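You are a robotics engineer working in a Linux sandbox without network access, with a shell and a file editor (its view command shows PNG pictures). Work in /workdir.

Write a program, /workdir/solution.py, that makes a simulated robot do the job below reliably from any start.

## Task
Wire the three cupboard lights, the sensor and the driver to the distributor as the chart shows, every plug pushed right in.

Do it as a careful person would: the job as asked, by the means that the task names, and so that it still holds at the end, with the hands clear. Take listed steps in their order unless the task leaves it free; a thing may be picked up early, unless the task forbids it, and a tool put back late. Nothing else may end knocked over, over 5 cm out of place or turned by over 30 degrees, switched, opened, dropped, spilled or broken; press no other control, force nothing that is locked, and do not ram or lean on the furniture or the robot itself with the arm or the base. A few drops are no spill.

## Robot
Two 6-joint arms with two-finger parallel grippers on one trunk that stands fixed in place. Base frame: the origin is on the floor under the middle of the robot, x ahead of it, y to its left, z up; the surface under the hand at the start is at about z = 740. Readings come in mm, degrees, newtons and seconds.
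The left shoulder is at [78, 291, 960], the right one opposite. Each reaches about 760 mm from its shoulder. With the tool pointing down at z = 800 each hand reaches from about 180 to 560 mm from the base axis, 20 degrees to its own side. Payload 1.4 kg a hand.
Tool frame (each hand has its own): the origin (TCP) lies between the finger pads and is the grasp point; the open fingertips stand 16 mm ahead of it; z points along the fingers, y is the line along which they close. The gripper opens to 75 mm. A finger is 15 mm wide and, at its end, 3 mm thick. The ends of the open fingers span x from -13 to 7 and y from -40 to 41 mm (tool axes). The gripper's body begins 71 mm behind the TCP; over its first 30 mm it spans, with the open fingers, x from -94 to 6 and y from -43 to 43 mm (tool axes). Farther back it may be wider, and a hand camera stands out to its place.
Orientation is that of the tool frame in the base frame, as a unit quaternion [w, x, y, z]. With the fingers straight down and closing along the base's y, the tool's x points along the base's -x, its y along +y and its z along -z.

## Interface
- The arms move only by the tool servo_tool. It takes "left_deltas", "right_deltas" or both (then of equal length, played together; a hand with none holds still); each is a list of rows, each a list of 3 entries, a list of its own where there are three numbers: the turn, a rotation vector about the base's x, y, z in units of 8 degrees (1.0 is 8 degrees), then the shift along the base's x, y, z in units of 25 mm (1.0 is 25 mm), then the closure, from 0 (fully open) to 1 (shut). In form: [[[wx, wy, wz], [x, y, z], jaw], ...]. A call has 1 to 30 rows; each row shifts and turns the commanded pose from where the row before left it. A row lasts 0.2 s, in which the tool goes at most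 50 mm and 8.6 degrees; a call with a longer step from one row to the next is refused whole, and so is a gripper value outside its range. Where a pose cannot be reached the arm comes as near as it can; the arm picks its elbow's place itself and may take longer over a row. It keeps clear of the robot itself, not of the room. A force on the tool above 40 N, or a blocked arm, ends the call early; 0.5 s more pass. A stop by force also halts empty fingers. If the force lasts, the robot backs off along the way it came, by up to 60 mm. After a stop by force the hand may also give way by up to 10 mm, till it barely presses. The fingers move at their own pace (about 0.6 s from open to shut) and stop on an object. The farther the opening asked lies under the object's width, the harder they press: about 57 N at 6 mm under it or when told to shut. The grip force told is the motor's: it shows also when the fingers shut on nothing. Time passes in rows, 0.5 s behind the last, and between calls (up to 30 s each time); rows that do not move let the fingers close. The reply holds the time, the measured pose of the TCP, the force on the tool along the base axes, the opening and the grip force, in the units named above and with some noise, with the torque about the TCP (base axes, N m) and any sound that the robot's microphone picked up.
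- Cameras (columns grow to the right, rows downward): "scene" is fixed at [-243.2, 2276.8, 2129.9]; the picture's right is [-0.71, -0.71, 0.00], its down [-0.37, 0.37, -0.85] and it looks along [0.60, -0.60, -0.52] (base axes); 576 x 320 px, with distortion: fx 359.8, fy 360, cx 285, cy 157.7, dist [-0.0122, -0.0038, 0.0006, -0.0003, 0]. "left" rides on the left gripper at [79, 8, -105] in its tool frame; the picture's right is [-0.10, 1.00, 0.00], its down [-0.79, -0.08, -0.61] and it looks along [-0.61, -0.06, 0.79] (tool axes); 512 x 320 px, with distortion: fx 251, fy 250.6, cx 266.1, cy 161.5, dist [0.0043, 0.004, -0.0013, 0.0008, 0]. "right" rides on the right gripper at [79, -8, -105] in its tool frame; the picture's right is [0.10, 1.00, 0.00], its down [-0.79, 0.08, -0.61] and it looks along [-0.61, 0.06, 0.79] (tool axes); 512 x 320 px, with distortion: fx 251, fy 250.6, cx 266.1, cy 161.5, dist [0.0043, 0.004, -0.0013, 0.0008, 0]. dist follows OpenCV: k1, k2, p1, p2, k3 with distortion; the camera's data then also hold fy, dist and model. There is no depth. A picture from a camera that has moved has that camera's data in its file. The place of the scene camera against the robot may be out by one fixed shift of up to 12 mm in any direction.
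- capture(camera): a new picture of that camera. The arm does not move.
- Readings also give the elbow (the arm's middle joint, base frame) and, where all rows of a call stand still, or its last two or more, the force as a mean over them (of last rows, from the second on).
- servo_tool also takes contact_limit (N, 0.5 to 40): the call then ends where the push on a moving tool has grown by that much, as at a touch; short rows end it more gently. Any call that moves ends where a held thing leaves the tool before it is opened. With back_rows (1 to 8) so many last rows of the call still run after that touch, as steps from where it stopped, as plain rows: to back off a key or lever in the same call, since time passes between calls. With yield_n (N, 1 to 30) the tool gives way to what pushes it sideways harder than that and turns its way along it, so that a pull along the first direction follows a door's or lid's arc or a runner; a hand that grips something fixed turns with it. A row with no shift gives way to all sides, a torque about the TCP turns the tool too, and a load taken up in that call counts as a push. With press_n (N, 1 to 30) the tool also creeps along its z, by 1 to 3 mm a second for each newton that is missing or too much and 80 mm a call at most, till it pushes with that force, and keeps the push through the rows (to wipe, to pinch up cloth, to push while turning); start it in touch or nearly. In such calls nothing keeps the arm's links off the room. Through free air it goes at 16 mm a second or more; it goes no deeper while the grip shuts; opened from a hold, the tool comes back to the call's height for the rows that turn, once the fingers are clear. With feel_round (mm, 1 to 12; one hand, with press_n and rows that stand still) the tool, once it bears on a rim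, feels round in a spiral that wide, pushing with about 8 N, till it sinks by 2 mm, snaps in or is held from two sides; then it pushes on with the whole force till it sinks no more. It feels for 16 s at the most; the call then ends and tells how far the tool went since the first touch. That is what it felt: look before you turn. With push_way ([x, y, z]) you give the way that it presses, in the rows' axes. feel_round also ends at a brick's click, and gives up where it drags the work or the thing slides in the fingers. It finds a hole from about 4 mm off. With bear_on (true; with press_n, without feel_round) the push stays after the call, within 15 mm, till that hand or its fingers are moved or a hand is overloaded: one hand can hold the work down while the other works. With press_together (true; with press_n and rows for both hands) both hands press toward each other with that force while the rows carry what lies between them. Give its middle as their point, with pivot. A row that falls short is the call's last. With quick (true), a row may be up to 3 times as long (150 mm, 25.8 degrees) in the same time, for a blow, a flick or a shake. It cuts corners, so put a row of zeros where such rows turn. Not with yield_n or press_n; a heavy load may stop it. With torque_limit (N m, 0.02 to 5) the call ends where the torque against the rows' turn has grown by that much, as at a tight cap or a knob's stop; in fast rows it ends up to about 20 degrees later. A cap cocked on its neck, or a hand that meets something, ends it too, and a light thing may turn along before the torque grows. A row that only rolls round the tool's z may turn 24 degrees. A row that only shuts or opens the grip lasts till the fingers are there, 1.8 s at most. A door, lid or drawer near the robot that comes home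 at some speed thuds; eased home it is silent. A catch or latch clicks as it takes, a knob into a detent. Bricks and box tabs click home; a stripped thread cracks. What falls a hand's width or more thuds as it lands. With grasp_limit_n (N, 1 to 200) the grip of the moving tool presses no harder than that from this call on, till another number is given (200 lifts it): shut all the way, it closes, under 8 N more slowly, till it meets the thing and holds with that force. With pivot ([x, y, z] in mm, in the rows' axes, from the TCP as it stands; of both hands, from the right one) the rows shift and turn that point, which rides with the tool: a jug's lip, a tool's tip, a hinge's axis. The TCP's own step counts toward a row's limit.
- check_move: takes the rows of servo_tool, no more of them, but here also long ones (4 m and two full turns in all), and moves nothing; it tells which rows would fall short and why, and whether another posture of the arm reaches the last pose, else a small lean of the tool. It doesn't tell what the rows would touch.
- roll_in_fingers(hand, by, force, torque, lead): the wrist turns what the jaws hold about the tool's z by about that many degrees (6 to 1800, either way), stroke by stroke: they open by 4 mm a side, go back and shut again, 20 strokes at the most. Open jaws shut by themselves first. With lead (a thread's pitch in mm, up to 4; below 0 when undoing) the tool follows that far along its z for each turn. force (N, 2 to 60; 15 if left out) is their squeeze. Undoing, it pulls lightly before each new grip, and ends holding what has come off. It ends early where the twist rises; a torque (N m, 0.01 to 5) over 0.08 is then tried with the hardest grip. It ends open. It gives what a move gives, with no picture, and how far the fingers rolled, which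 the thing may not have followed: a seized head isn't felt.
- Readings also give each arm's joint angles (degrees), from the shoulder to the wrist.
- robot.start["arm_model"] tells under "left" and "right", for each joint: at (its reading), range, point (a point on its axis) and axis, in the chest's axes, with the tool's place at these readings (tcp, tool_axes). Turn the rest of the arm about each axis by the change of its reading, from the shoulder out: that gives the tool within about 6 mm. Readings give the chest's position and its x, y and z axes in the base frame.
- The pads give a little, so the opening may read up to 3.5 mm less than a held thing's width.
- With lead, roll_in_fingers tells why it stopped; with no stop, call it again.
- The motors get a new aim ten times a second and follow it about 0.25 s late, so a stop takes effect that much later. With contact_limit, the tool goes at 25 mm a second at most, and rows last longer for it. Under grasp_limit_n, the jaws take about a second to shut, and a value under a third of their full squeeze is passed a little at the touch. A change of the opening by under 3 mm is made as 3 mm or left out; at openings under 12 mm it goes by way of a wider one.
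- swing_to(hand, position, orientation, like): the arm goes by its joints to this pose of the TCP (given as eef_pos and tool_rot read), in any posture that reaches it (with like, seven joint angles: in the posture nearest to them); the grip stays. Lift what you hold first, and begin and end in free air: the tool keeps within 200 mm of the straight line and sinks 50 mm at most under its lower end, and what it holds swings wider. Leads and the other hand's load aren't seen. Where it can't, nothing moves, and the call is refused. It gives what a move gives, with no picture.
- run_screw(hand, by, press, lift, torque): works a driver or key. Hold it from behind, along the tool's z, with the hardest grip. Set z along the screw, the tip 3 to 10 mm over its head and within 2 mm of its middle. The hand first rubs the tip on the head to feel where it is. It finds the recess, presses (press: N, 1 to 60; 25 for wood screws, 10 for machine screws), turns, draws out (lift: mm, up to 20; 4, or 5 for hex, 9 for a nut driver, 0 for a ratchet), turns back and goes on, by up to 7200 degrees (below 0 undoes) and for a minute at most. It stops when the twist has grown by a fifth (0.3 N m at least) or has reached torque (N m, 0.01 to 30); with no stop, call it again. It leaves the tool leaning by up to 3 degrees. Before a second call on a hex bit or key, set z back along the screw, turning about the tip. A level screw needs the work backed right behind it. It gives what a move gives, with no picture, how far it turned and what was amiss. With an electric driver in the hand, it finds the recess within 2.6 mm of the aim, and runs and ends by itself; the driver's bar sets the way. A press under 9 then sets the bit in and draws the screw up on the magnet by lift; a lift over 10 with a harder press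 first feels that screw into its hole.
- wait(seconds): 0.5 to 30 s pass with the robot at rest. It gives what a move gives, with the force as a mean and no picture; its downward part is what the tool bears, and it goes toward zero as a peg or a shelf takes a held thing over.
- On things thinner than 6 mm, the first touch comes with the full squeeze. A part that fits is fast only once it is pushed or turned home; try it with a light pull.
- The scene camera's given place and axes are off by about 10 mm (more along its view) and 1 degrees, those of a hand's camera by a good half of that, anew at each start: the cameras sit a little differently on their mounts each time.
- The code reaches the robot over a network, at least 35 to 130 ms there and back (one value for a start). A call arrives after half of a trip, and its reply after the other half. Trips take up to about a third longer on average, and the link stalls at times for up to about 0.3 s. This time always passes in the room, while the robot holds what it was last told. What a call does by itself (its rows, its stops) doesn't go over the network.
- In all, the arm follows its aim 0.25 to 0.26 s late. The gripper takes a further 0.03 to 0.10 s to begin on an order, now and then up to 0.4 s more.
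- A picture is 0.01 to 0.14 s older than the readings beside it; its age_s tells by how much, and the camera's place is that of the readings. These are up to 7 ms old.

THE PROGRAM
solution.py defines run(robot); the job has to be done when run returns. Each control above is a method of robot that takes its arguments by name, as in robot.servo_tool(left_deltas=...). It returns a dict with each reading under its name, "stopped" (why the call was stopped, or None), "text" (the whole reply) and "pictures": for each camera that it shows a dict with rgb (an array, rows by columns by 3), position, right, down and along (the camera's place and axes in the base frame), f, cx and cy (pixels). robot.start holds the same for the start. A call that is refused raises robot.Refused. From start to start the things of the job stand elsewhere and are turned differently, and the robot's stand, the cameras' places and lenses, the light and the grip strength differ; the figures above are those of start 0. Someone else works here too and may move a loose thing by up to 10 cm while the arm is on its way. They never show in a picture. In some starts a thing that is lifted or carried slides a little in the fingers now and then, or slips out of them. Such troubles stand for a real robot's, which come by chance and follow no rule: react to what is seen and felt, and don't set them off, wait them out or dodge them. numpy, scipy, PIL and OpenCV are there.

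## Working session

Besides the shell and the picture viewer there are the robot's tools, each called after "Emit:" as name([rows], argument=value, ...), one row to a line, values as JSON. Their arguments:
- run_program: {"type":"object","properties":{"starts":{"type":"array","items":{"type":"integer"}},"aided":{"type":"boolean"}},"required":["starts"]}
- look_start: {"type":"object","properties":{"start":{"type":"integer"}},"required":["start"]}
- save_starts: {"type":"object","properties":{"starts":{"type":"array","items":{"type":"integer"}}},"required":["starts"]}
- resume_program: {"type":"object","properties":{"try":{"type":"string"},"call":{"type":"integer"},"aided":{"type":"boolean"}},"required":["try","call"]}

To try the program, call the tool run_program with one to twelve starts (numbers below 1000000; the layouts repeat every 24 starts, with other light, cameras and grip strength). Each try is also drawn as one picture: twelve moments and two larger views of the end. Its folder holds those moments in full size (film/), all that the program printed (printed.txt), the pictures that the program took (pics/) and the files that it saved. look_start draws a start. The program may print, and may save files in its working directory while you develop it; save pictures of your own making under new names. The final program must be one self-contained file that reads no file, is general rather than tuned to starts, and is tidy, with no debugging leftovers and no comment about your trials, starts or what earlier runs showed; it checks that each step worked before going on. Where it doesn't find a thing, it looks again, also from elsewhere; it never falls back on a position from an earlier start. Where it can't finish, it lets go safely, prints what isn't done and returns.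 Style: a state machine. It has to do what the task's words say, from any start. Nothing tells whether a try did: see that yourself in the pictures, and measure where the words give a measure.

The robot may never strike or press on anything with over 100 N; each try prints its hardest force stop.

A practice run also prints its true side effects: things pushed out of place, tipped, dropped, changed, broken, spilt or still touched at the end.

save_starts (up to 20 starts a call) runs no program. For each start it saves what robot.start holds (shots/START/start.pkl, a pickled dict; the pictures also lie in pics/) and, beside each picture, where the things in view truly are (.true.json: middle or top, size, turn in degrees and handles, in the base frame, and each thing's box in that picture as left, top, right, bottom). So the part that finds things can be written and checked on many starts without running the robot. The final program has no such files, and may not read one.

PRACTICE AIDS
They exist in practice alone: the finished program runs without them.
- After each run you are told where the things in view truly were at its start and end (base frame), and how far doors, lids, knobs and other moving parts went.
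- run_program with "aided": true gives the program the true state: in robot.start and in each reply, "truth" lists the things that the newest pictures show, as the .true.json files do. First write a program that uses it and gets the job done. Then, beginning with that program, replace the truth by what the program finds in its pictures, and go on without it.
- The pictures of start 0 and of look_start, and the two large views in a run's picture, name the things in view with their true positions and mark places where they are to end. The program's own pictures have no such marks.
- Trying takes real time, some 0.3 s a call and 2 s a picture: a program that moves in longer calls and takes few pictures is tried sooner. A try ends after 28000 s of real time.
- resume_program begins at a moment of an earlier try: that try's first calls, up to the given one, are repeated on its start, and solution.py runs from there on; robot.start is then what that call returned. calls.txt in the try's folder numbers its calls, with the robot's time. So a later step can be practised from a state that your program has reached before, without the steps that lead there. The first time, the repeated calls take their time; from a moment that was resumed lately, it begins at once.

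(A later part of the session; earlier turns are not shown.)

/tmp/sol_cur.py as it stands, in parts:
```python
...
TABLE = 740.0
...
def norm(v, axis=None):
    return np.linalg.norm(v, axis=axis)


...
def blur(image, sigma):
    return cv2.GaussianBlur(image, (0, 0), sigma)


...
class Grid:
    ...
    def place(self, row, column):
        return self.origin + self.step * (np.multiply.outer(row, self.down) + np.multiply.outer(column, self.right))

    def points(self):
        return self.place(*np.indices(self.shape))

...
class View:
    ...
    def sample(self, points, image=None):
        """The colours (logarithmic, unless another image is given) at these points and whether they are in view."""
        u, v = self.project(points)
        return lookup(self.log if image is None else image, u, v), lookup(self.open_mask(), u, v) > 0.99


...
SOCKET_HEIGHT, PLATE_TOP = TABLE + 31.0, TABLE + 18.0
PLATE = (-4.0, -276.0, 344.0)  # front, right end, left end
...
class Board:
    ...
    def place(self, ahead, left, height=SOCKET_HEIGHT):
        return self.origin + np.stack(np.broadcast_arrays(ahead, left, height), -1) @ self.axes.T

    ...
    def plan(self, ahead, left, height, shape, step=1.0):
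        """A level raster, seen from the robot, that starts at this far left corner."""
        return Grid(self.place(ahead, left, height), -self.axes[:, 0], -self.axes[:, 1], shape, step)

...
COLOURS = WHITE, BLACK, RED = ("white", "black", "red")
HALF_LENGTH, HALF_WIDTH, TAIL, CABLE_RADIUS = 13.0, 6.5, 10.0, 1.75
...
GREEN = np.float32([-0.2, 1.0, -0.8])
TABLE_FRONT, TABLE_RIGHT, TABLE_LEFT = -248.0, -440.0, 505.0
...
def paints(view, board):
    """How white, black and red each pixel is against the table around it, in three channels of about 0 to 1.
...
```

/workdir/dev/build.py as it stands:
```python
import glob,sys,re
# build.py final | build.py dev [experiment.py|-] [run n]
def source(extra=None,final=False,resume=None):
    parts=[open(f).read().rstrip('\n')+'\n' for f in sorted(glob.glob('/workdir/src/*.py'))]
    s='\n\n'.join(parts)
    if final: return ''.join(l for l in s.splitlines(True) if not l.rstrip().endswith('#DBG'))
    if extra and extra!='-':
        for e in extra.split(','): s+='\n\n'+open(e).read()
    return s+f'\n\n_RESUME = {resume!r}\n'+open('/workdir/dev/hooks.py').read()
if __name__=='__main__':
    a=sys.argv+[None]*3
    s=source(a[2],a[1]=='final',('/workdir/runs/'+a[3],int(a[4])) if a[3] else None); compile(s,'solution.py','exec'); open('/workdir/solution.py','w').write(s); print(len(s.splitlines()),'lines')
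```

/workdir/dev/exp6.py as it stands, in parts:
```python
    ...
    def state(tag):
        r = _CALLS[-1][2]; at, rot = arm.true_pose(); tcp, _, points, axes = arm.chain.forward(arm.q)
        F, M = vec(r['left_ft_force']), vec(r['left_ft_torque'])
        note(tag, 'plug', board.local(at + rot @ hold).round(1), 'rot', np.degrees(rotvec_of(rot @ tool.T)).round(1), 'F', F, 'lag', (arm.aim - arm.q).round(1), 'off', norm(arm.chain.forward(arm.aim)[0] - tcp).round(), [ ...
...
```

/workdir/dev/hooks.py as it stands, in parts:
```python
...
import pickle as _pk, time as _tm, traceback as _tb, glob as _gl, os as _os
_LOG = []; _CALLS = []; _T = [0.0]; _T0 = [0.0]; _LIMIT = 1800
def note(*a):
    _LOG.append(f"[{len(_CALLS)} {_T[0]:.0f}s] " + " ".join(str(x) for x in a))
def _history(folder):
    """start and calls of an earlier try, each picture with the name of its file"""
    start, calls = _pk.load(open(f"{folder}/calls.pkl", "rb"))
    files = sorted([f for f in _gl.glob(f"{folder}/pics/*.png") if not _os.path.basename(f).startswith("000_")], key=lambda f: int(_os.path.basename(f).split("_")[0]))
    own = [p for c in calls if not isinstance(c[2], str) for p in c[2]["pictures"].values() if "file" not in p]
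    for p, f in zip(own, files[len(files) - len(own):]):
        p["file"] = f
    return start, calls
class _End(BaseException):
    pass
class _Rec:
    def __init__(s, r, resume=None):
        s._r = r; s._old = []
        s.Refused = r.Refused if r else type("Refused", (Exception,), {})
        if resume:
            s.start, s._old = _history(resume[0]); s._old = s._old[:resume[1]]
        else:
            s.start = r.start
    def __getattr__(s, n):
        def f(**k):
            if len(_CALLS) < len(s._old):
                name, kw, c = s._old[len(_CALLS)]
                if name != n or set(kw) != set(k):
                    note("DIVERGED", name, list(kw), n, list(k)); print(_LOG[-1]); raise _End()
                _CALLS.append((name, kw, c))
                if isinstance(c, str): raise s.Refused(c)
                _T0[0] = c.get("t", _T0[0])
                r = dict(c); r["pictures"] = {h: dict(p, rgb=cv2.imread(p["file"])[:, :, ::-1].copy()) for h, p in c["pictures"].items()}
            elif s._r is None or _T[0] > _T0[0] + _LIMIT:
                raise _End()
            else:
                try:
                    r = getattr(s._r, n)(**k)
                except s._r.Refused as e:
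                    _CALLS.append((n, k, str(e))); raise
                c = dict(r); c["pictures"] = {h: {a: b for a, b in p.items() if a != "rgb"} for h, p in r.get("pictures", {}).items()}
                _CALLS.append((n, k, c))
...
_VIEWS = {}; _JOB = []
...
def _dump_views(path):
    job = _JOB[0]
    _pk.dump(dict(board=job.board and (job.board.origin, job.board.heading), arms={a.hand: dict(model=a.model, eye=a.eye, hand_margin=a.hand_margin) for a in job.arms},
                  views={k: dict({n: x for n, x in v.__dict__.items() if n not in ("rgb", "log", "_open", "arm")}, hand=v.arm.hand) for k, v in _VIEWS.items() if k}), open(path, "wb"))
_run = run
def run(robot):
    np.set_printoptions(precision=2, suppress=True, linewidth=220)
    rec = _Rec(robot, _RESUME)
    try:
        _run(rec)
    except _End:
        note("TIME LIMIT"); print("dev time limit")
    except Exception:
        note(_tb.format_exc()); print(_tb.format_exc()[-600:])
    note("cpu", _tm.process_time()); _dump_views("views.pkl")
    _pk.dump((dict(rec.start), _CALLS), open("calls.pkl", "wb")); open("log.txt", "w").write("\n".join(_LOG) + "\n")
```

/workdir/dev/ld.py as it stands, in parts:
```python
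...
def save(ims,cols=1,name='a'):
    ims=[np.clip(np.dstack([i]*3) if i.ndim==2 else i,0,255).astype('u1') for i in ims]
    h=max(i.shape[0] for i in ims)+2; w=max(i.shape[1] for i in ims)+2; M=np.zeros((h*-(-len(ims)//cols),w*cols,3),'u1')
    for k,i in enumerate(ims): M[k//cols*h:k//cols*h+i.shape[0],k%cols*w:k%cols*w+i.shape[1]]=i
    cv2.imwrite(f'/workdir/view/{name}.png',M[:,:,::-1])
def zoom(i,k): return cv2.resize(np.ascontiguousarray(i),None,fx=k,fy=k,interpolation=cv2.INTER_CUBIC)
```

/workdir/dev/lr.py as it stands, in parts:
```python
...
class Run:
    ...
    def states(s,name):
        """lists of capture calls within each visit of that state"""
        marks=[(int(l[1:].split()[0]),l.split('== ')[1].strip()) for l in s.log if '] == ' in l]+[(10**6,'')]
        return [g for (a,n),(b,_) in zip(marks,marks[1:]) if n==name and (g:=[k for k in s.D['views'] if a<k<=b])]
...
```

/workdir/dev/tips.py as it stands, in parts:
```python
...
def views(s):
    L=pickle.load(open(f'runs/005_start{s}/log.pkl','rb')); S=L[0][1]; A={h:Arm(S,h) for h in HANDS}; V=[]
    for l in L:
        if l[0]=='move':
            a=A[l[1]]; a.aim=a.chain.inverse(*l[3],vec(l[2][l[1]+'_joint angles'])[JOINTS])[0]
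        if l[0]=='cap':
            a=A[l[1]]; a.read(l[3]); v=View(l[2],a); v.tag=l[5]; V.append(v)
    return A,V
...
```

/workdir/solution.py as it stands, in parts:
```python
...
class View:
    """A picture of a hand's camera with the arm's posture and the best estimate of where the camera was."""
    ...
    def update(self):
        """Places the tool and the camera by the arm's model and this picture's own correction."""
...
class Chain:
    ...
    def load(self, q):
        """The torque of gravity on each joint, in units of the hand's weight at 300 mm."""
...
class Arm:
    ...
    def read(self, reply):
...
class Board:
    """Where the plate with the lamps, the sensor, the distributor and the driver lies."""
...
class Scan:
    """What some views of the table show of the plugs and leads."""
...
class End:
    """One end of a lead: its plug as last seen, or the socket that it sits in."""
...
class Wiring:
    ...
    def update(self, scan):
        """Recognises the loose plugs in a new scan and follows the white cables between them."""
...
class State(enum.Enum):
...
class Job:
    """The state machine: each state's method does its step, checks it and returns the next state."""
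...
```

```bash
cd /workdir; cat dev/ih2.py dev/ih3.py dev/ld.py; ls runs | tail -30
```

```text
exec(open('/workdir/dev/lr.py').read())
import glob
def samples(pattern='*'):
    for f in sorted(glob.glob(f'/workdir/dev/IH_{pattern}.pkl')):
        R=Run(f.split('IH_')[1][:-4])
        for d in pickle.load(open(f,'rb')):
            v=R.view(d['call']); g=Grip(v.arm,d['tcp'],d['tool'],BODY_HOLDS[0])
            axes=v.tool@g.tool.T; yield R,d,v,g,Plug(d['colour'],v.tcp-axes@g.tcp,axes)
def crop(v,p,k=5,draw=()):
    u,w=map(int,v.project(p.place(-5.0))); off=(u-22,w-28)
    im=zoom(255*(v.rgb[w-28:w+28,u-22:u+22]/255)**.6,k).clip(0,255).astype('u1')
    for q,col in draw:
        for x,z in ((13,6.5),(-13,6.5),(-13,-6.5)):
            for ys in ((-10,-6.5),(6.5,10)):
                a=(np.column_stack(v.project(q.place(np.array([x,x]),np.array(ys),z)))-off+.5)*k-.5; cv2.line(im,np.int32(a[0]*8),np.int32(a[1]*8),col,1,cv2.LINE_AA,3)
    return np.ascontiguousarray(im[::-1,::-1])
if __name__=='__main__':
    out=[]
    for R,d,v,g,p in samples(sys.argv[1]):
        im=crop(v,p,4,[(p,(255,255,0))]); cv2.putText(im,f"{R.name[-2:]} {d['call']}",(2,12),0,.45,(255,255,0)); out.append(im)
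    save(out[:32],8,'b')
exec(open('/workdir/dev/ih2.py').read().split("if __name__")[0])
S=list(samples('*'))
for R,d,v,g,p in S: v.log=None; d.pop('rgb')
pickle.dump([(R.name,d,v,g,p) for R,d,v,g,p in S],open('/workdir/dev/IHALL.pkl','wb'))
out=[]
for R,d,v,g,p in S:
    if d['colour']=='black':
        im=crop(v,p,4,[(p,(255,255,0))]); cv2.putText(im,f"{R.name[-2:]} {d['call']}",(2,12),0,.45,(255,255,0)); out.append(im)
print(len(S),len(out))
save(out[:36],9,'b')
import sys; sys.path.insert(0,'/workdir/dev')
from rp import *
import time,json
m=module(); globals().update({k:v for k,v in m.__dict__.items() if not k.startswith('_')})
def load(s):
    D=pickle.load(open(f'/workdir/dev/D{s}.pkl','rb'))
    for v in D['V']: v.log=np.log(v.rgb.astype(np.float32)+10)
    return D['V'],D['board'],D['arms']
def save(ims,cols=1,name='a'):
    ims=[np.clip(np.dstack([i]*3) if i.ndim==2 else i,0,255).astype('u1') for i in ims]
    h=max(i.shape[0] for i in ims)+2; w=max(i.shape[1] for i in ims)+2; M=np.zeros((h*-(-len(ims)//cols),w*cols,3),'u1')
    for k,i in enumerate(ims): M[k//cols*h:k//cols*h+i.shape[0],k%cols*w:k%cols*w+i.shape[1]]=i
    cv2.imwrite(f'/workdir/view/{name}.png',M[:,:,::-1])
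def zoom(i,k): return cv2.resize(np.ascontiguousarray(i),None,fx=k,fy=k,interpolation=cv2.INTER_CUBIC)
015_start33
016_start24
016_start26
016_start29
016_start33
017_start48
017_start49
017_start51
017_start52
017_start53
017_start54
017_start55
017_start56
017_start57
017_start58
017_start60
017_start61
018_start49
019_start72
019_start73
019_start75
019_start76
019_start77
019_start78
019_start79
019_start80
019_start81
019_start82
019_start84
019_start85
```

```bash
cd /workdir && cat src/f_chart.py | head -30; sed -n 1,200p src/c_calibration.py | head -70; cat dev/lg.sh dev/pu.py dev/pic.py
```

```text
# ----------------------------------------------------------------------------------------------------------------
# The chart: five rows, each a coloured label, a line, a dot and the name of a terminal
# ----------------------------------------------------------------------------------------------------------------

CHART_FOOT, CHART_LEAN = 138.0, 33.0
DIGITS = "1234"


def tint(log_rgb, paper):
    """The typical colour of some pixels against that of white paper, without their brightness."""
    colour = np.median(log_rgb, 0) - paper
    return colour - colour.mean()


def find_dots(ink):
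    """The (row, column) of the chart's five dots in a picture of it at 1 mm a pixel, or None."""
    above, below = [np.roll(blur(ink, 1.5), shift, 0) for shift in (-14, 14)]
    dots = cv2.dilate(cv2.erode(ink, disc(4)) - np.maximum(above, below), disc(2))
    best, found = 0.15, None
    for pitch, slant in itertools.product(np.arange(40.0, 51.0), np.arange(-6.0, 7.0)):
        offsets = np.outer(np.arange(-2, 3), (pitch, slant)).astype(int)
        weakest = np.min([np.roll(dots, -offset, (0, 1)) for offset in offsets], 0)[105:-105, 250:-60]
        if weakest.max() > best:
            best, found = weakest.max(), offsets + np.unravel_index(weakest.argmax(), weakest.shape) + (105, 250)
    return found


def read_digit(window, prints):
    """The digit whose print on the distributor looks like this part of the chart, or None."""
    likeness = [max(cv2.matchTemplate(window, cv2.resize(digit, None, fx=scale, fy=scale), cv2.TM_CCOEFF_NORMED).max()
# ----------------------------------------------------------------------------------------------------------------
# Calibration: the cameras' mounts from the fingertips, the arms' models from marks seen in several pictures
# ----------------------------------------------------------------------------------------------------------------

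TIP_HALF_THICKNESS = 1.8
BOX_TOP = TABLE + 44.0
SLACK_SPREAD = vec([0.5] * 3, [math.radians(0.12)] * 3)
WORK_AREA = Grid((840, 620, TABLE), (-1, 0, 0), (0, -1, 0), (700, 1240))


def find_mount(arm, views):
    """Moves the arm's camera to where both open fingertips are seen as they are. Tells whether they were found."""
    view, zoom = views[-1], 4
    brightest = np.max([v.rgb.mean(2, dtype=np.float32) for v in views], 0)
    tips = np.array([FINGERTIP + [0, side * (view.gap / 2 + TIP_HALF_THICKNESS), 0] for side in (-1, 1)])
    pixels = []
    for u, v in zip(*view.project(view.tcp + tips @ view.tool.T)):
        corner = np.array([int(u) - 36, int(v) - 36])
        patch = cv2.resize(brightest[corner[1]:corner[1] + 90, corner[0]:corner[0] + 72], None, fx=zoom, fy=zoom,
                           interpolation=cv2.INTER_CUBIC)
        dark = np.percentile(patch[-10 * zoom:], 10)
        light = min(np.percentile(patch[:14 * zoom], 5), dark + 70.0)
        labels = ndimage.label(patch < 0.5 * (dark + light))[0]
        bottom = labels[-1][labels[-1] > 0]
        if light < dark + 20 or not len(bottom):
            return False
        rows, columns = np.nonzero(labels == np.bincount(bottom).argmax())
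        top = rows.min()
        if top < 6 * zoom or not 4 * zoom < np.sum(rows == top + 3 * zoom) < 12 * zoom:
            return False
        pixels.append(corner + (np.array([columns[rows <= top + zoom].mean(), top - 0.5]) + 0.5) / zoom - 0.5)
    rays = np.c_[view.undistort(pixels), np.ones(2)] @ arm.lens_axes.T
    across = [np.eye(3) - np.outer(ray, ray) / (ray @ ray) for ray in rays]
    eye = np.linalg.solve(sum(across), sum(a @ tip for a, tip in zip(across, tips)))
    note('tips', np.round(pixels, 1).tolist(), eye - arm.told_eye, [norm(a @ (tip - eye)).round(2) for a, tip in zip(across, tips)])  #DBG
    if norm(eye - arm.told_eye) > 20 or max(norm(a @ (tip - eye)) for a, tip in zip(across, tips)) > 1.5:
        return False
    arm.eye, arm.hand_margin = eye, 4
    return True


class Marks:
    """The distinct spots in one picture: specks on the table and print on the boxes."""

    def __init__(self, view):
        self.view = view
        grid = WORK_AREA
        points = grid.points()[::4, ::4]
        near = view.sample(points)[1] & (norm(points - view.eye, 2) < 2.6 * (view.eye[2] - TABLE))
        self.pixels, self.places = np.zeros((0, 2)), np.zeros((0, 3))
        self.looks, self.on_table = np.zeros((0, 128), np.float32), np.zeros(0, bool)
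        if near.sum() < 100:
            return
        (top, bottom), (left, right) = [4 * np.array([index.min(), index.max()]) for index in np.nonzero(near)]
        grid = Grid(grid.place(top, left), grid.down, grid.right, (bottom - top + 1, right - left + 1))
        points = grid.points()
        colour, seen = view.sample(points, blur(view.log, 0.6))
        seen &= norm(points - view.eye, 2) < 2.6 * (view.eye[2] - TABLE)
        weight = seen.astype(np.float32)
        grey = colour.mean(2)
        relief = (grey - masked_blur(grey, weight, 10)) * weight
        image = np.uint8(128 + 127 * np.tanh(4 * relief))
        table = shrink(table_mask(colour, seen) & (np.abs(blur(relief, 2)) < 0.15), 6)
        sift = cv2.SIFT_create(0, 3, 0.015, 8, 1.6)
        found = {spot.pt: spot for spot in sift.detect(image, shrink(seen, 4).astype(np.uint8)) if spot.size < 12}
        ranked = sorted(found.values(), key=lambda spot: -spot.response)
        plain = [spot for spot in ranked if table[int(spot.pt[1]), int(spot.pt[0])]][:250]
        spots = plain + [spot for spot in ranked if not table[int(spot.pt[1]), int(spot.pt[0])]][:200]
        if not spots:
            return
#!/bin/bash
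# lg.sh run from_call [width]
awk -F'[][ ]' -v n=$2 '!/^\[/ || $2>=n' /workdir/runs/$1/log.txt | grep -v '   settle' | cut -c1-${3:-260}
"""pu.py runs... : one line a probe"""
import sys,re,numpy as np
def arr(t): return [np.array(list(map(float,x.split()))) for x in re.findall(r'\[([-\d. e]+)\]',t)]
for r in sys.argv[1:]:
    plan=''; n=0
    for l in open(f'/workdir/runs/{r}/log.txt'):
        if not l.startswith('['): continue
        k,t=l[1:].split()[0],l.split('] ',1)[1]
        if t.startswith('plan '): plan=' '.join(t.split()[:2])+' '+' '.join(t.split(' to ')[1].split()[:2])+' roll'+t.split('roll')[1].split()[0]; n=0
        if t.startswith('shut'): shut=arr(t)[0]
        if t.startswith('   settle'): se=t.split()[1]+t.split(None,2)[2].strip()
        if t.startswith('probe'):
            n+=1
            if n==1: print(r[-2:],plan,'shut',shut.round(1))
            line=f'  {k} {t.split(")")[0][6:]}) s{se.split("[")[0]}'
        if t.startswith('  fed'): line+=' fed '+' '.join(f'{x:.1f}' for x in arr(t)[0])+' |'
        if t.startswith('  push'): a=arr(t); line+=f' {float(t.split()[1]):.0f}:{a[0][0]:.1f},{a[0][1]:.0f},{a[0][2]:.0f}'+('SNAP' if 'snap' in t else '')
        if 'stopped:' in t and n: line+=' !'+('blk' if 'blocked' in t else '40N')
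        if t.startswith('  eased') and n<=int(__import__('os').environ.get('N',3)): print(line,'| '+' '.join(f'{x:.1f}' for x in arr(t)[0]))
"""pic.py run scale cols call[@x0,y0,x1,y1]... : pictures taken at these calls (log numbering), turned upright"""
import sys,pickle,glob,os,cv2,numpy as np
run='/workdir/runs/'+sys.argv[1]; k=float(sys.argv[2]); cols=int(sys.argv[3])
start,calls=pickle.load(open(f'{run}/calls.pkl','rb'))
files=sorted([f for f in glob.glob(f'{run}/pics/*.png') if not os.path.basename(f).startswith('000_')],key=lambda f:int(os.path.basename(f).split('_')[0]))
own=[(i,p) for i,c in enumerate(calls,1) if not isinstance(c[2],str) for p in c[2]['pictures'].values()]
new=[p for i,p in own if 'file' not in p]
for p,f in zip(new,files[len(files)-len(new):]): p['file']=f
F={i:p['file'] for i,p in own}; ims=[]
for a in sys.argv[4:]:
    n,_,box=a.partition('@')
    ns=[i for i in F if int(n.split('-')[0])<=i<=int(n.split('-')[1])] if '-' in n else [max(i for i in F if i<=int(n))]
    for n in ns:
        im=cv2.imread(F[n])[::-1,::-1]
        if box: x0,y0,x1,y1=map(int,box.split(',')); im=im[y0:y1,x0:x1]
        im=cv2.resize(np.ascontiguousarray(im),None,fx=k,fy=k,interpolation=cv2.INTER_CUBIC)
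        if os.environ.get('G'): im=np.uint8(255*(im/255.)**float(os.environ['G']))
        cv2.putText(im,str(n),(3,14),0,.5,(0,255,255),1); ims.append(im)
h=max(i.shape[0] for i in ims)+2; w=max(i.shape[1] for i in ims)+2; M=np.zeros((h*-(-len(ims)//cols),w*cols,3),'u1')
for j,i in enumerate(ims): M[j//cols*h:j//cols*h+i.shape[0],j%cols*w:j%cols*w+i.shape[1]]=i
cv2.imwrite('/workdir/view/a.png',M)
```

```bash
cd /workdir && cat dev/rp.py dev/ihx.py; ls runs/019_start85 | head -20; cat dev/t19.py; cat dev/t22.py
```

```text
"""replay helpers: load(run) -> fake robot; module(run or None) -> namespace"""
import pickle,glob,sys,os,cv2,numpy as np
sys.path.insert(0,'/workdir/dev')
np.set_printoptions(precision=2,suppress=True,linewidth=220)
class End(BaseException): pass
class Fake:
    class Refused(Exception): pass
    def __init__(s,run,limit=None):
        s.start,s.calls=pickle.load(open(f'{run}/calls.pkl','rb')); s.i=0; s.limit=limit or len(s.calls); s.run=run
        s.pics=sorted([f for f in glob.glob(f'{run}/pics/*.png') if not os.path.basename(f).startswith('000_')],key=lambda f:int(os.path.basename(f).split('_')[0])); s.k=0
    def __getattr__(s,n):
        def f(**k):
            if s.i>=s.limit: raise End()
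            name,kw,r=s.calls[s.i]
            if name!=n or set(kw)!=set(k): print('diverged at',s.i,name,n); raise End()
            s.i+=1
            if isinstance(r,str): raise s.Refused(r)
            r=dict(r); r['pictures']={h:dict(p) for h,p in r['pictures'].items()}
            for h,p in r['pictures'].items():
                assert h in s.pics[s.k],(h,s.pics[s.k]); p['rgb']=cv2.imread(s.pics[s.k])[:,:,::-1].copy(); s.k+=1
            return r
        return f
def module(run=None,extra=None):
    import build,types
    m=types.ModuleType('sol'); sys.modules['sol']=m
    src=open(f'{run}/solution.py').read() if run else build.source(extra if extra else '/workdir/dev/norun.py')
    open('/tmp/sol_cur.py','w').write(src)
    exec(compile(src,'/tmp/sol_cur.py','exec'),m.__dict__); return m
"""ihx.py run... : replays runs with their own code; pickles the in-hand views with their grips to dev/IH_run.pkl"""
import sys,types,os,pickle,numpy as np
for run in sys.argv[1:]:
    d='/workdir/runs/'+run; src=open(d+'/solution.py').read(); src=src[:src.index('# ---- development hooks')]+open('/workdir/dev/hooks.py').read()
    m=types.ModuleType('sol'); exec(compile(src,'old','exec'),m.__dict__); m.print=lambda *a:None
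    out=[]; so=m.Job.socket_offset
    def hook(self,view,*a):
        out.append(dict(call=len(m._CALLS),colour=self.end.colour,socket=self.step.socket,gap=view.gap,tcp=self.grip.tcp,tool=self.grip.tool,rgb=view.rgb.copy()))
        return so(self,view,*a)
    m.Job.socket_offset=hook
    try: m._run(m._Rec(None,(d,10**6)))
    except m._End: print('ended early',len(m._CALLS))
    pickle.dump(out,open(f'/workdir/dev/IH_{run}.pkl','wb')); print(run,len(out))
calls.pkl
calls.txt
film
film.png
log.txt
pics
printed.txt
solution.py
views.pkl
"""t19.py RUN:scanindex ... : colour mosaics of scans"""
exec(open('/workdir/dev/lr.py').read())
out=[]
for a in sys.argv[1:]:
    n,i,*h=a.split(':'); R=Run(n); g=R.states('SCAN')[int(i)]; vs=[R.view(k) for k in g]
    grid=R.board.plan(30.0,TABLE_LEFT-20,TABLE+(float(h[0]) if h else 3.0),(200,600),1.45)
    im,q=mosaic(vs,grid.points(),sharpness=10.); im=(np.exp(im)-10).clip(0,255); im=(255*(im/np.percentile(im,99.5)).clip(0,1)**.8).astype('u1').copy()
    cv2.putText(im,f'{n[-2:]} #{i} {g[-1]}',(2,12),0,.45,(255,255,0)); out.append(im)
save(out,2,'b')
exec(open('/workdir/dev/lr.py').read())
SE=[(297,WHITE),(213,WHITE),(139,BLACK),(80,BLACK),(48,WHITE),(-16,WHITE),(-48,WHITE),(-80,RED),(-223,WHITE)]
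out=[]
for a in sys.argv[1:]:
    n,st,i,*sl=a.split(':'); R=Run(n); g=R.states(st)[int(i)]
    if sl: g=g[int(sl[0]):int(sl[1])]
    V=[R.view(k) for k in g]
    for left,col in SE:
        p=seat(R.board,col,left,out=1.0); c=p.place(-13.)
        v=max(V,key=lambda v:v.sample(p.place(np.array([-20.,0.])))[1].all()*(v.eye[2]-TABLE)/norm(v.eye-c)**2)
        u,w=map(int,v.project(c)); u=min(max(u,21),490); w=min(max(w,30),290); off=(u-21,w-28); k=4
        im=np.ascontiguousarray(zoom(255*(v.rgb[w-28:w+28,u-21:u+21]/255)**.6,k).clip(0,255).astype('u1'))
        for z in (6.5,-6.5):
            for ys in ((-11,-6.5),(6.5,11)):
                q=(np.column_stack(v.project(p.place(np.array([-13,-13.]),np.array(ys),z)))-off+.5)*k-.5; cv2.line(im,np.int32(q[0]*8),np.int32(q[1]*8),(255,255,0),1,cv2.LINE_AA,3)
        out.append(np.ascontiguousarray(im[::-1,::-1]))
save(out,9,'b')
```

```bash
cd /workdir && python3 - <<'EOF'
s=open('dev/hooks.py').read()
s=s.replace('''    _LOG.append(f"[{len(_CALLS)} {_T[0]:.0f}s] " + " ".join(str(x) for x in a))
''','''    _LOG.append(f"[{len(_CALLS)} {_T[0]:.0f}s] " + " ".join(str(x) for x in a))
    if a[0] == "==" and _JOB and _JOB[0].wiring: _SNAPS.append((len(_CALLS), a[1], _freeze(_JOB[0])))
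import io as _io
_SNAPS = []
def _freeze(job):
    class P(_pk.Pickler):
        def persistent_id(s, o):
            if isinstance(o, type) and globals().get(o.__name__) is o: return ("class", o.__name__)
            if isinstance(o, View): return ("view", o.call, o.arm.hand)
            if isinstance(o, Arm): return ("arm", o.hand)
            if isinstance(o, Scan): return ("scan", [(v.call, v.arm.hand) for v in o.views])
            if isinstance(o, Hold): return ("hold", o.along)
            if o is job.rig: return ("rig",)
    f = _io.BytesIO(); P(f).dump(job.__dict__)
    return dict(job=f.getvalue(), arms={a.hand: _pk.dumps({k: x for k, x in a.__dict__.items() if k != "chain"}) for a in job.arms}, parked=[a.hand for a in job.rig.parked], board=(job.board.origin, job.board.heading))
def _thaw(rec, folder, n, name=None):
    """the job as it was at the beginning of a state in an earlier try"""
    n, name, snap = next(x for x in _pk.load(open(f"{folder}/snaps.pkl", "rb")) if x[0] == n and name in (None, x[1]))
    job = Job(rec); arms = {a.hand: a for a in job.arms}; first = {v.arm.hand: v for v in job.views}
    for h, a in arms.items(): a.__dict__.update(_pk.loads(snap["arms"][h]))
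    job.rig.parked = {arms[h] for h in snap["parked"]}; old = _pk.load(open(f"{folder}/views.pkl", "rb"))["views"]
    _CALLS[:] = rec._old[:n]; _T[0] = _T0[0] = [c[2]["t"] for c in _CALLS if not isinstance(c[2], str)][-1]
    for k in old:
        if k <= n:
            v = _VIEWS[k] = View.__new__(View); v.__dict__.update(old[k]); v.arm = arms[v.__dict__.pop("hand")]; v.rgb = v.log = v._open = None
    def view(k, hand):
        if not k: return first[hand]
        v = _VIEWS[k]; v.rgb = cv2.imread(_CALLS[k - 1][2]["pictures"][hand]["file"])[:, :, ::-1].copy(); v.log = np.log(v.rgb.astype(np.float32) + 10); return v
    holds = {h.along: h for g in globals().values() for h in (g if type(g) is tuple else [g]) if isinstance(h, Hold)}
    class U(_pk.Unpickler):
        def persistent_load(s, p):
            return {"class": lambda: globals()[p[1]], "view": lambda: view(*p[1:]), "arm": lambda: arms[p[1]], "rig": lambda: job.rig, "hold": lambda: holds[p[1]],
                    "scan": lambda: Scan([view(*k) for k in p[1]], Board(*snap["board"]))}[p[0]]()
    job.__dict__.update(U(_io.BytesIO(snap["job"])).load())
    for end in job.wiring.ends: end.__dict__ = {**End(end.colour).__dict__, **end.__dict__}
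    return job, name
''')
s=s.replace('''        _run(rec)
''','''        if _RESUME:
            job, name = _thaw(rec, *_RESUME); job.run(State[_RESUME_AS or name])
        else:
            _run(rec)
''')
s=s.replace('''_dump_views("views.pkl")''','''_dump_views("views.pkl"); _pk.dump(_SNAPS, open("snaps.pkl", "wb"))''')
s=s.replace("_LIMIT = 1800","_LIMIT = 1800; _RESUME_AS = None")
open('dev/hooks.py','w').write(s)
s=open('dev/build.py').read()
s=s.replace('''('/workdir/runs/'+a[3],int(a[4])) if a[3] else None); compile''','''('/workdir/runs/'+a[3],int(a[4]),a[5]) if a[3] else None)
    import os
    if a[1]!='final' and os.environ.get('LIMIT'): s=s.replace('_LIMIT = 1800','_LIMIT = '+os.environ['LIMIT'])
    if os.environ.get('AS'): s=s.replace('_RESUME_AS = None','_RESUME_AS = %r'%os.environ['AS'])
    compile''').replace("[None]*3","[None]*5").replace("# build.py final | build.py dev [experiment.py|-] [run n]","# build.py final | [LIMIT=s] [AS=STATE] build.py dev [experiment.py|-] [run n [STATE]]")
open('dev/build.py','w').write(s)
EOF
cat > dev/mksnaps.py <<'EOF'
"""mksnaps.py run... : replays old runs with their own code to make snaps.pkl"""
import sys,types,pickle
for run in sys.argv[1:]:
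    d='/workdir/runs/'+run; src=open(d+'/solution.py').read(); src=src[:src.index('# ---- development hooks')]+open('/workdir/dev/hooks.py').read()
    m=types.ModuleType('sol'); exec(compile(src,'old','exec'),m.__dict__); m.print=lambda *a:None
    try: m._run(m._Rec(None,(d,10**6)))
    except m._End: print('ended early',len(m._CALLS))
    pickle.dump(m._SNAPS,open(d+'/snaps.pkl','wb')); print(run,len(m._SNAPS))
EOF
(python3 dev/mksnaps.py 019_start85 019_start81 019_start75 > /tmp/a.txt 2>&1 &  python3 dev/mksnaps.py 019_start79 019_start77 019_start76 > /tmp/b.txt 2>&1; wait); cat /tmp/a.txt /tmp/b.txt; ls -la runs/019_start85/snaps.pkl
```

```text
019_start85 72
ended early 1105
019_start81 86
019_start75 90
019_start79 38
019_start77 84
019_start76 52
-rw-r--r-- 1 agent agent 420061 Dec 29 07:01 runs/019_start85/snaps.pkl
```

```bash
cd /workdir; ls runs/019_start*/snaps.pkl; diff -rq src old/src019; grep -n "_thaw\|_RESUME" dev/hooks.py dev/build.py
```

```text
runs/019_start75/snaps.pkl
runs/019_start76/snaps.pkl
runs/019_start77/snaps.pkl
runs/019_start79/snaps.pkl
runs/019_start81/snaps.pkl
runs/019_start85/snaps.pkl
dev/hooks.py:3:_LOG = []; _CALLS = []; _T = [0.0]; _T0 = [0.0]; _LIMIT = 1800; _RESUME_AS = None
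dev/hooks.py:20:def _thaw(rec, folder, n, name=None):
dev/hooks.py:100:    rec = _Rec(robot, _RESUME)
dev/hooks.py:102:        if _RESUME:
dev/hooks.py:103:            job, name = _thaw(rec, *_RESUME); job.run(State[_RESUME_AS or name])
dev/build.py:9:    return s+f'\n\n_RESUME = {resume!r}\n'+open('/workdir/dev/hooks.py').read()
dev/build.py:15:    if os.environ.get('AS'): s=s.replace('_RESUME_AS = None','_RESUME_AS = %r'%os.environ['AS'])
```

```bash
cd /workdir && cat > dev/t26.py <<'EOF'
"""t26.py : seated-plug depth on the VERIFY views of run 019"""
exec(open('/workdir/dev/lr.py').read())
SE=[(297,WHITE),(213,WHITE),(139,BLACK),(80,BLACK),(48,WHITE),(-16,WHITE),(-48,WHITE),(-80,RED),(-223,WHITE)]
def verdure(view, board):
    rgb = blur(view.rgb.astype(np.float32), 0.5)
    colours, seen = view.sample(board.plan(-20.0, TABLE_LEFT, TABLE, (50, 230), 4.0).points(), rgb)
    table = np.median(colours[seen], 0)
    return rgb @ np.float32([-0.2, 1.0, -0.8] / table * [0.82, 1.0, 0.82]) / 0.18
out=[]
for n in sys.argv[1:]:
    R=Run(n); V=[R.view(k) for k in R.states('VERIFY')[0][:4]]
    for left,col in SE:
        c=R.board.place(-27.,left,764.5)
        v=max(V,key=lambda v:v.sample(c)[1]*(v.eye[2]-TABLE)/norm(v.eye-c)**2)
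        g=R.board.plan(0.,left+22,764.5,(110,88),.5)
        im=v.sample(g.points(),verdure(v,R.board))[0]
        rgb=v.sample(g.points(),v.rgb)[0]
        out.append(np.vstack([255*(rgb/255)**.6,np.dstack([60+130*im]*3)]))
save([zoom(i,1.5) for i in out],9,'b')
EOF
python3 dev/t26.py 019_start72 019_start73 019_start78
```

```text
(no output)
```

View /workdir/view/b.png

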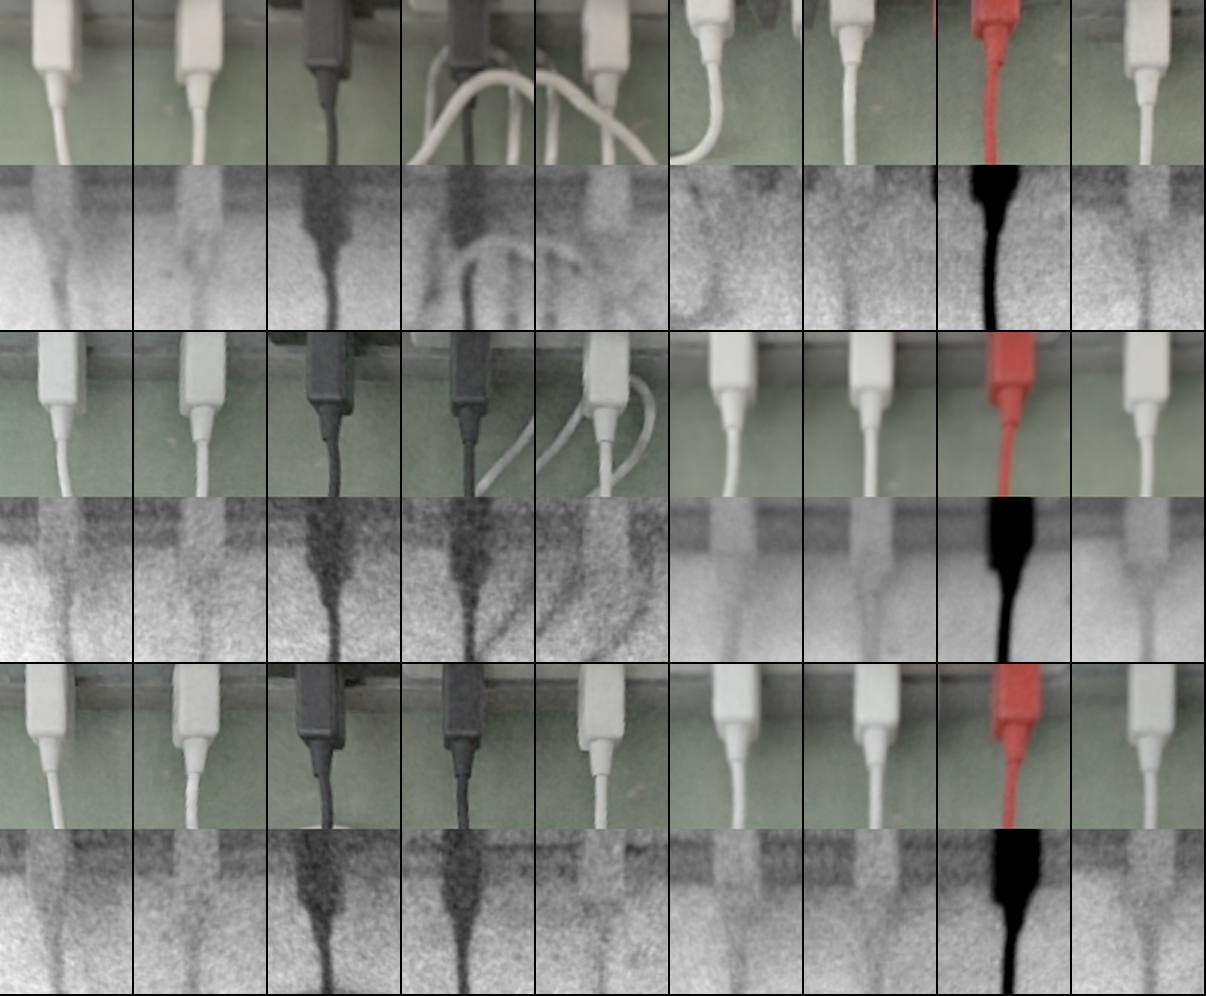

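```bash
cd /workdir && cat > dev/t26.py <<'EOF'
"""t26.py : seated-plug depth on the VERIFY views of run 019"""
exec(open('/workdir/dev/lr.py').read())
SE=[(297,WHITE),(213,WHITE),(139,BLACK),(80,BLACK),(48,WHITE),(-16,WHITE),(-48,WHITE),(-80,RED),(-223,WHITE)]
def way_out(view, board, colour, socket):
    step = 0.5
    aheads = np.arange(14.0, -22.0, -step)
    colours, seen = view.sample(board.place(aheads[:, None], socket + np.r_[-26:-10, 11:27], TABLE))
    rise = ndimage.gaussian_filter1d(((colours @ GREEN) * seen).sum(1) / np.maximum(seen.sum(1), 1), 3.0, order=1)
    slip = aheads[rise.argmax()] - PLATE[0]
    grid = board.plan(slip - 14.0, socket + 18.0, SOCKET_HEIGHT - 0.5 * HALF_WIDTH, (100, 73), step)
    paint, seen = view.sample(grid.points(), paints(view, board)[..., COLOURS.index(colour)].copy())
    behind, aside = np.meshgrid(np.arange(-8.0, 12.0, step), np.arange(-10.0, 10.1, step), indexing="ij")
    shape = np.abs(aside) < np.interp(behind, (-0.1, 0.1, TAIL, TAIL + 0.1), (HALF_WIDTH, 4.0, 2.7, CABLE_RADIUS))
    fits = cv2.matchTemplate(paint * seen, blur(shape.astype(np.float32), 1.5), cv2.TM_CCOEFF_NORMED)
    row, column = np.unravel_index(fits.argmax(), fits.shape)
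    return 14.0 + row * step + 8.0 - 26.0, fits.max(), slip, rise.max() * 7.5
for n in sys.argv[1:]:
    R=Run(n)
    for sl in (slice(0,4),slice(4,8)):
        V=[R.view(k) for k in R.states('VERIFY')[0][sl]]; line=n[-2:]
        for left,col in SE:
            c=R.board.place(-27.,left,764.5)
            v=max(V,key=lambda v:v.sample(c)[1]*(v.eye[2]-TABLE)/norm(v.eye-c)**2)
            line+=' | %4.1f f%.2f s%4.1f %.2f'%way_out(v,R.board,col,left)
        print(line)
EOF
python3 dev/t26.py 019_start72 019_start73 019_start78 019_start80 019_start82 019_start84
```

```text
72 |  8.5 f0.96 s10.0 0.03 | 10.5 f0.95 s 9.0 0.03 |  9.0 f0.96 s 9.5 0.02 |  8.5 f0.73 s 9.5 0.03 |  5.5 f0.85 s 8.5 0.03 | -4.0 f0.85 s 5.0 0.02 | -4.0 f0.89 s 6.0 0.03 |  6.0 f0.90 s16.0 0.03 |  2.5 f0.96 s 1.5 0.04
72 |  5.5 f0.97 s 4.5 0.04 |  7.5 f0.94 s 4.5 0.05 |  4.5 f0.97 s 5.5 0.03 |  2.0 f0.84 s 4.5 0.05 |  4.5 f0.90 s 4.5 0.04 |  2.5 f0.95 s 2.5 0.04 | 12.0 f0.98 s11.0 0.04 |  2.0 f0.96 s 1.5 0.03 |  2.5 f0.96 s 1.0 0.05
73 |  0.0 f0.97 s 0.5 0.03 | 10.0 f0.96 s 8.5 0.04 |  9.5 f0.93 s 9.0 0.03 |  0.0 f0.95 s-1.0 0.04 | -4.0 f0.86 s-8.5 0.02 |  2.5 f0.96 s 3.0 0.04 |  3.0 f0.98 s 3.0 0.03 |  3.0 f0.96 s 3.0 0.05 |  3.5 f0.96 s 1.5 0.04
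73 |  6.0 f0.97 s 4.5 0.04 |  7.0 f0.95 s 4.0 0.04 |  5.5 f0.94 s 5.5 0.03 |  5.0 f0.98 s 5.0 0.06 |  5.5 f0.93 s 4.5 0.05 |  3.0 f0.97 s 2.5 0.03 | 11.5 f0.97 s10.5 0.04 |  2.5 f0.96 s 2.0 0.03 |  8.0 f0.95 s 5.5 0.04
78 |  8.5 f0.96 s 9.5 0.02 | 12.5 f0.94 s10.0 0.04 |  1.0 f0.92 s-0.5 0.03 | 10.5 f0.96 s 8.5 0.05 | 11.5 f0.94 s 8.0 0.04 |  3.0 f0.96 s 3.0 0.05 |  5.0 f0.97 s 3.0 0.04 |  3.0 f0.95 s 1.5 0.05 |  5.0 f0.96 s 3.0 0.04
78 |  6.5 f0.97 s 4.0 0.04 |  7.5 f0.93 s 3.0 0.04 |  1.5 f0.93 s 0.0 0.02 |  2.0 f0.95 s 0.5 0.05 |  5.0 f0.94 s 1.5 0.04 |  3.5 f0.96 s 2.5 0.03 | -4.0 f0.93 s-9.0 0.02 | -4.0 f0.89 s-9.0 0.05 |  6.0 f0.93 s 2.0 0.03
80 |  8.0 f0.96 s10.0 0.03 | 10.5 f0.95 s10.0 0.04 | 10.0 f0.94 s10.0 0.03 |  2.0 f0.97 s 1.0 0.05 |  2.5 f0.95 s 1.5 0.05 |  1.0 f0.97 s 1.5 0.04 |  3.0 f0.98 s 2.5 0.04 |  4.0 f0.95 s 2.0 0.05 | 11.5 f0.96 s10.5 0.04
80 |  5.5 f0.96 s 5.5 0.04 |  7.0 f0.95 s 5.5 0.05 |  5.0 f0.95 s 6.0 0.03 |  6.0 f0.98 s 6.0 0.04 |  2.5 f0.97 s 1.5 0.05 |  3.0 f0.87 s 1.0 0.03 |  2.0 f0.97 s 2.5 0.03 |  5.0 f0.95 s 3.5 0.06 |  3.0 f0.95 s 2.0 0.05
82 | -0.5 f0.96 s 2.0 0.03 | 11.5 f0.95 s11.0 0.04 |  3.0 f0.91 s 3.5 0.03 | 10.5 f0.97 s10.0 0.04 | 12.0 f0.95 s 9.5 0.03 |  2.0 f0.97 s 0.5 0.04 | 10.5 f0.98 s 9.0 0.04 | 11.5 f0.97 s 9.0 0.03 |  3.0 f0.96 s 1.0 0.04
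82 |  6.0 f0.96 s 5.5 0.03 |  7.5 f0.95 s 5.5 0.06 | -4.0 f0.92 s-5.0 0.03 |  2.5 f0.95 s 1.5 0.05 |  3.5 f0.95 s 1.5 0.04 |  2.0 f0.97 s 1.5 0.04 | 11.5 f0.97 s10.0 0.04 |  2.5 f0.96 s 1.0 0.03 |  2.0 f0.97 s-1.0 0.04
84 |  8.5 f0.95 s11.0 0.03 |  2.5 f0.95 s 1.5 0.04 | 10.0 f0.91 s11.0 0.03 |  2.5 f0.95 s 3.0 0.03 |  2.0 f0.96 s 2.0 0.03 |  2.5 f0.96 s 6.0 0.02 |  4.0 f0.97 s 6.5 0.03 |  3.0 f0.97 s 6.5 0.04 |  2.5 f0.96 s 2.0 0.04
84 |  6.5 f0.96 s 6.5 0.04 |  8.5 f0.96 s 6.5 0.05 |  6.5 f0.94 s 9.0 0.04 |  5.5 f0.98 s 8.0 0.04 |  3.0 f0.98 s 4.0 0.04 |  2.5 f0.96 s 7.5 0.02 |  3.0 f0.97 s 7.0 0.03 |  3.0 f0.96 s 7.5 0.04 |  8.5 f0.95 s10.0 0.04
```

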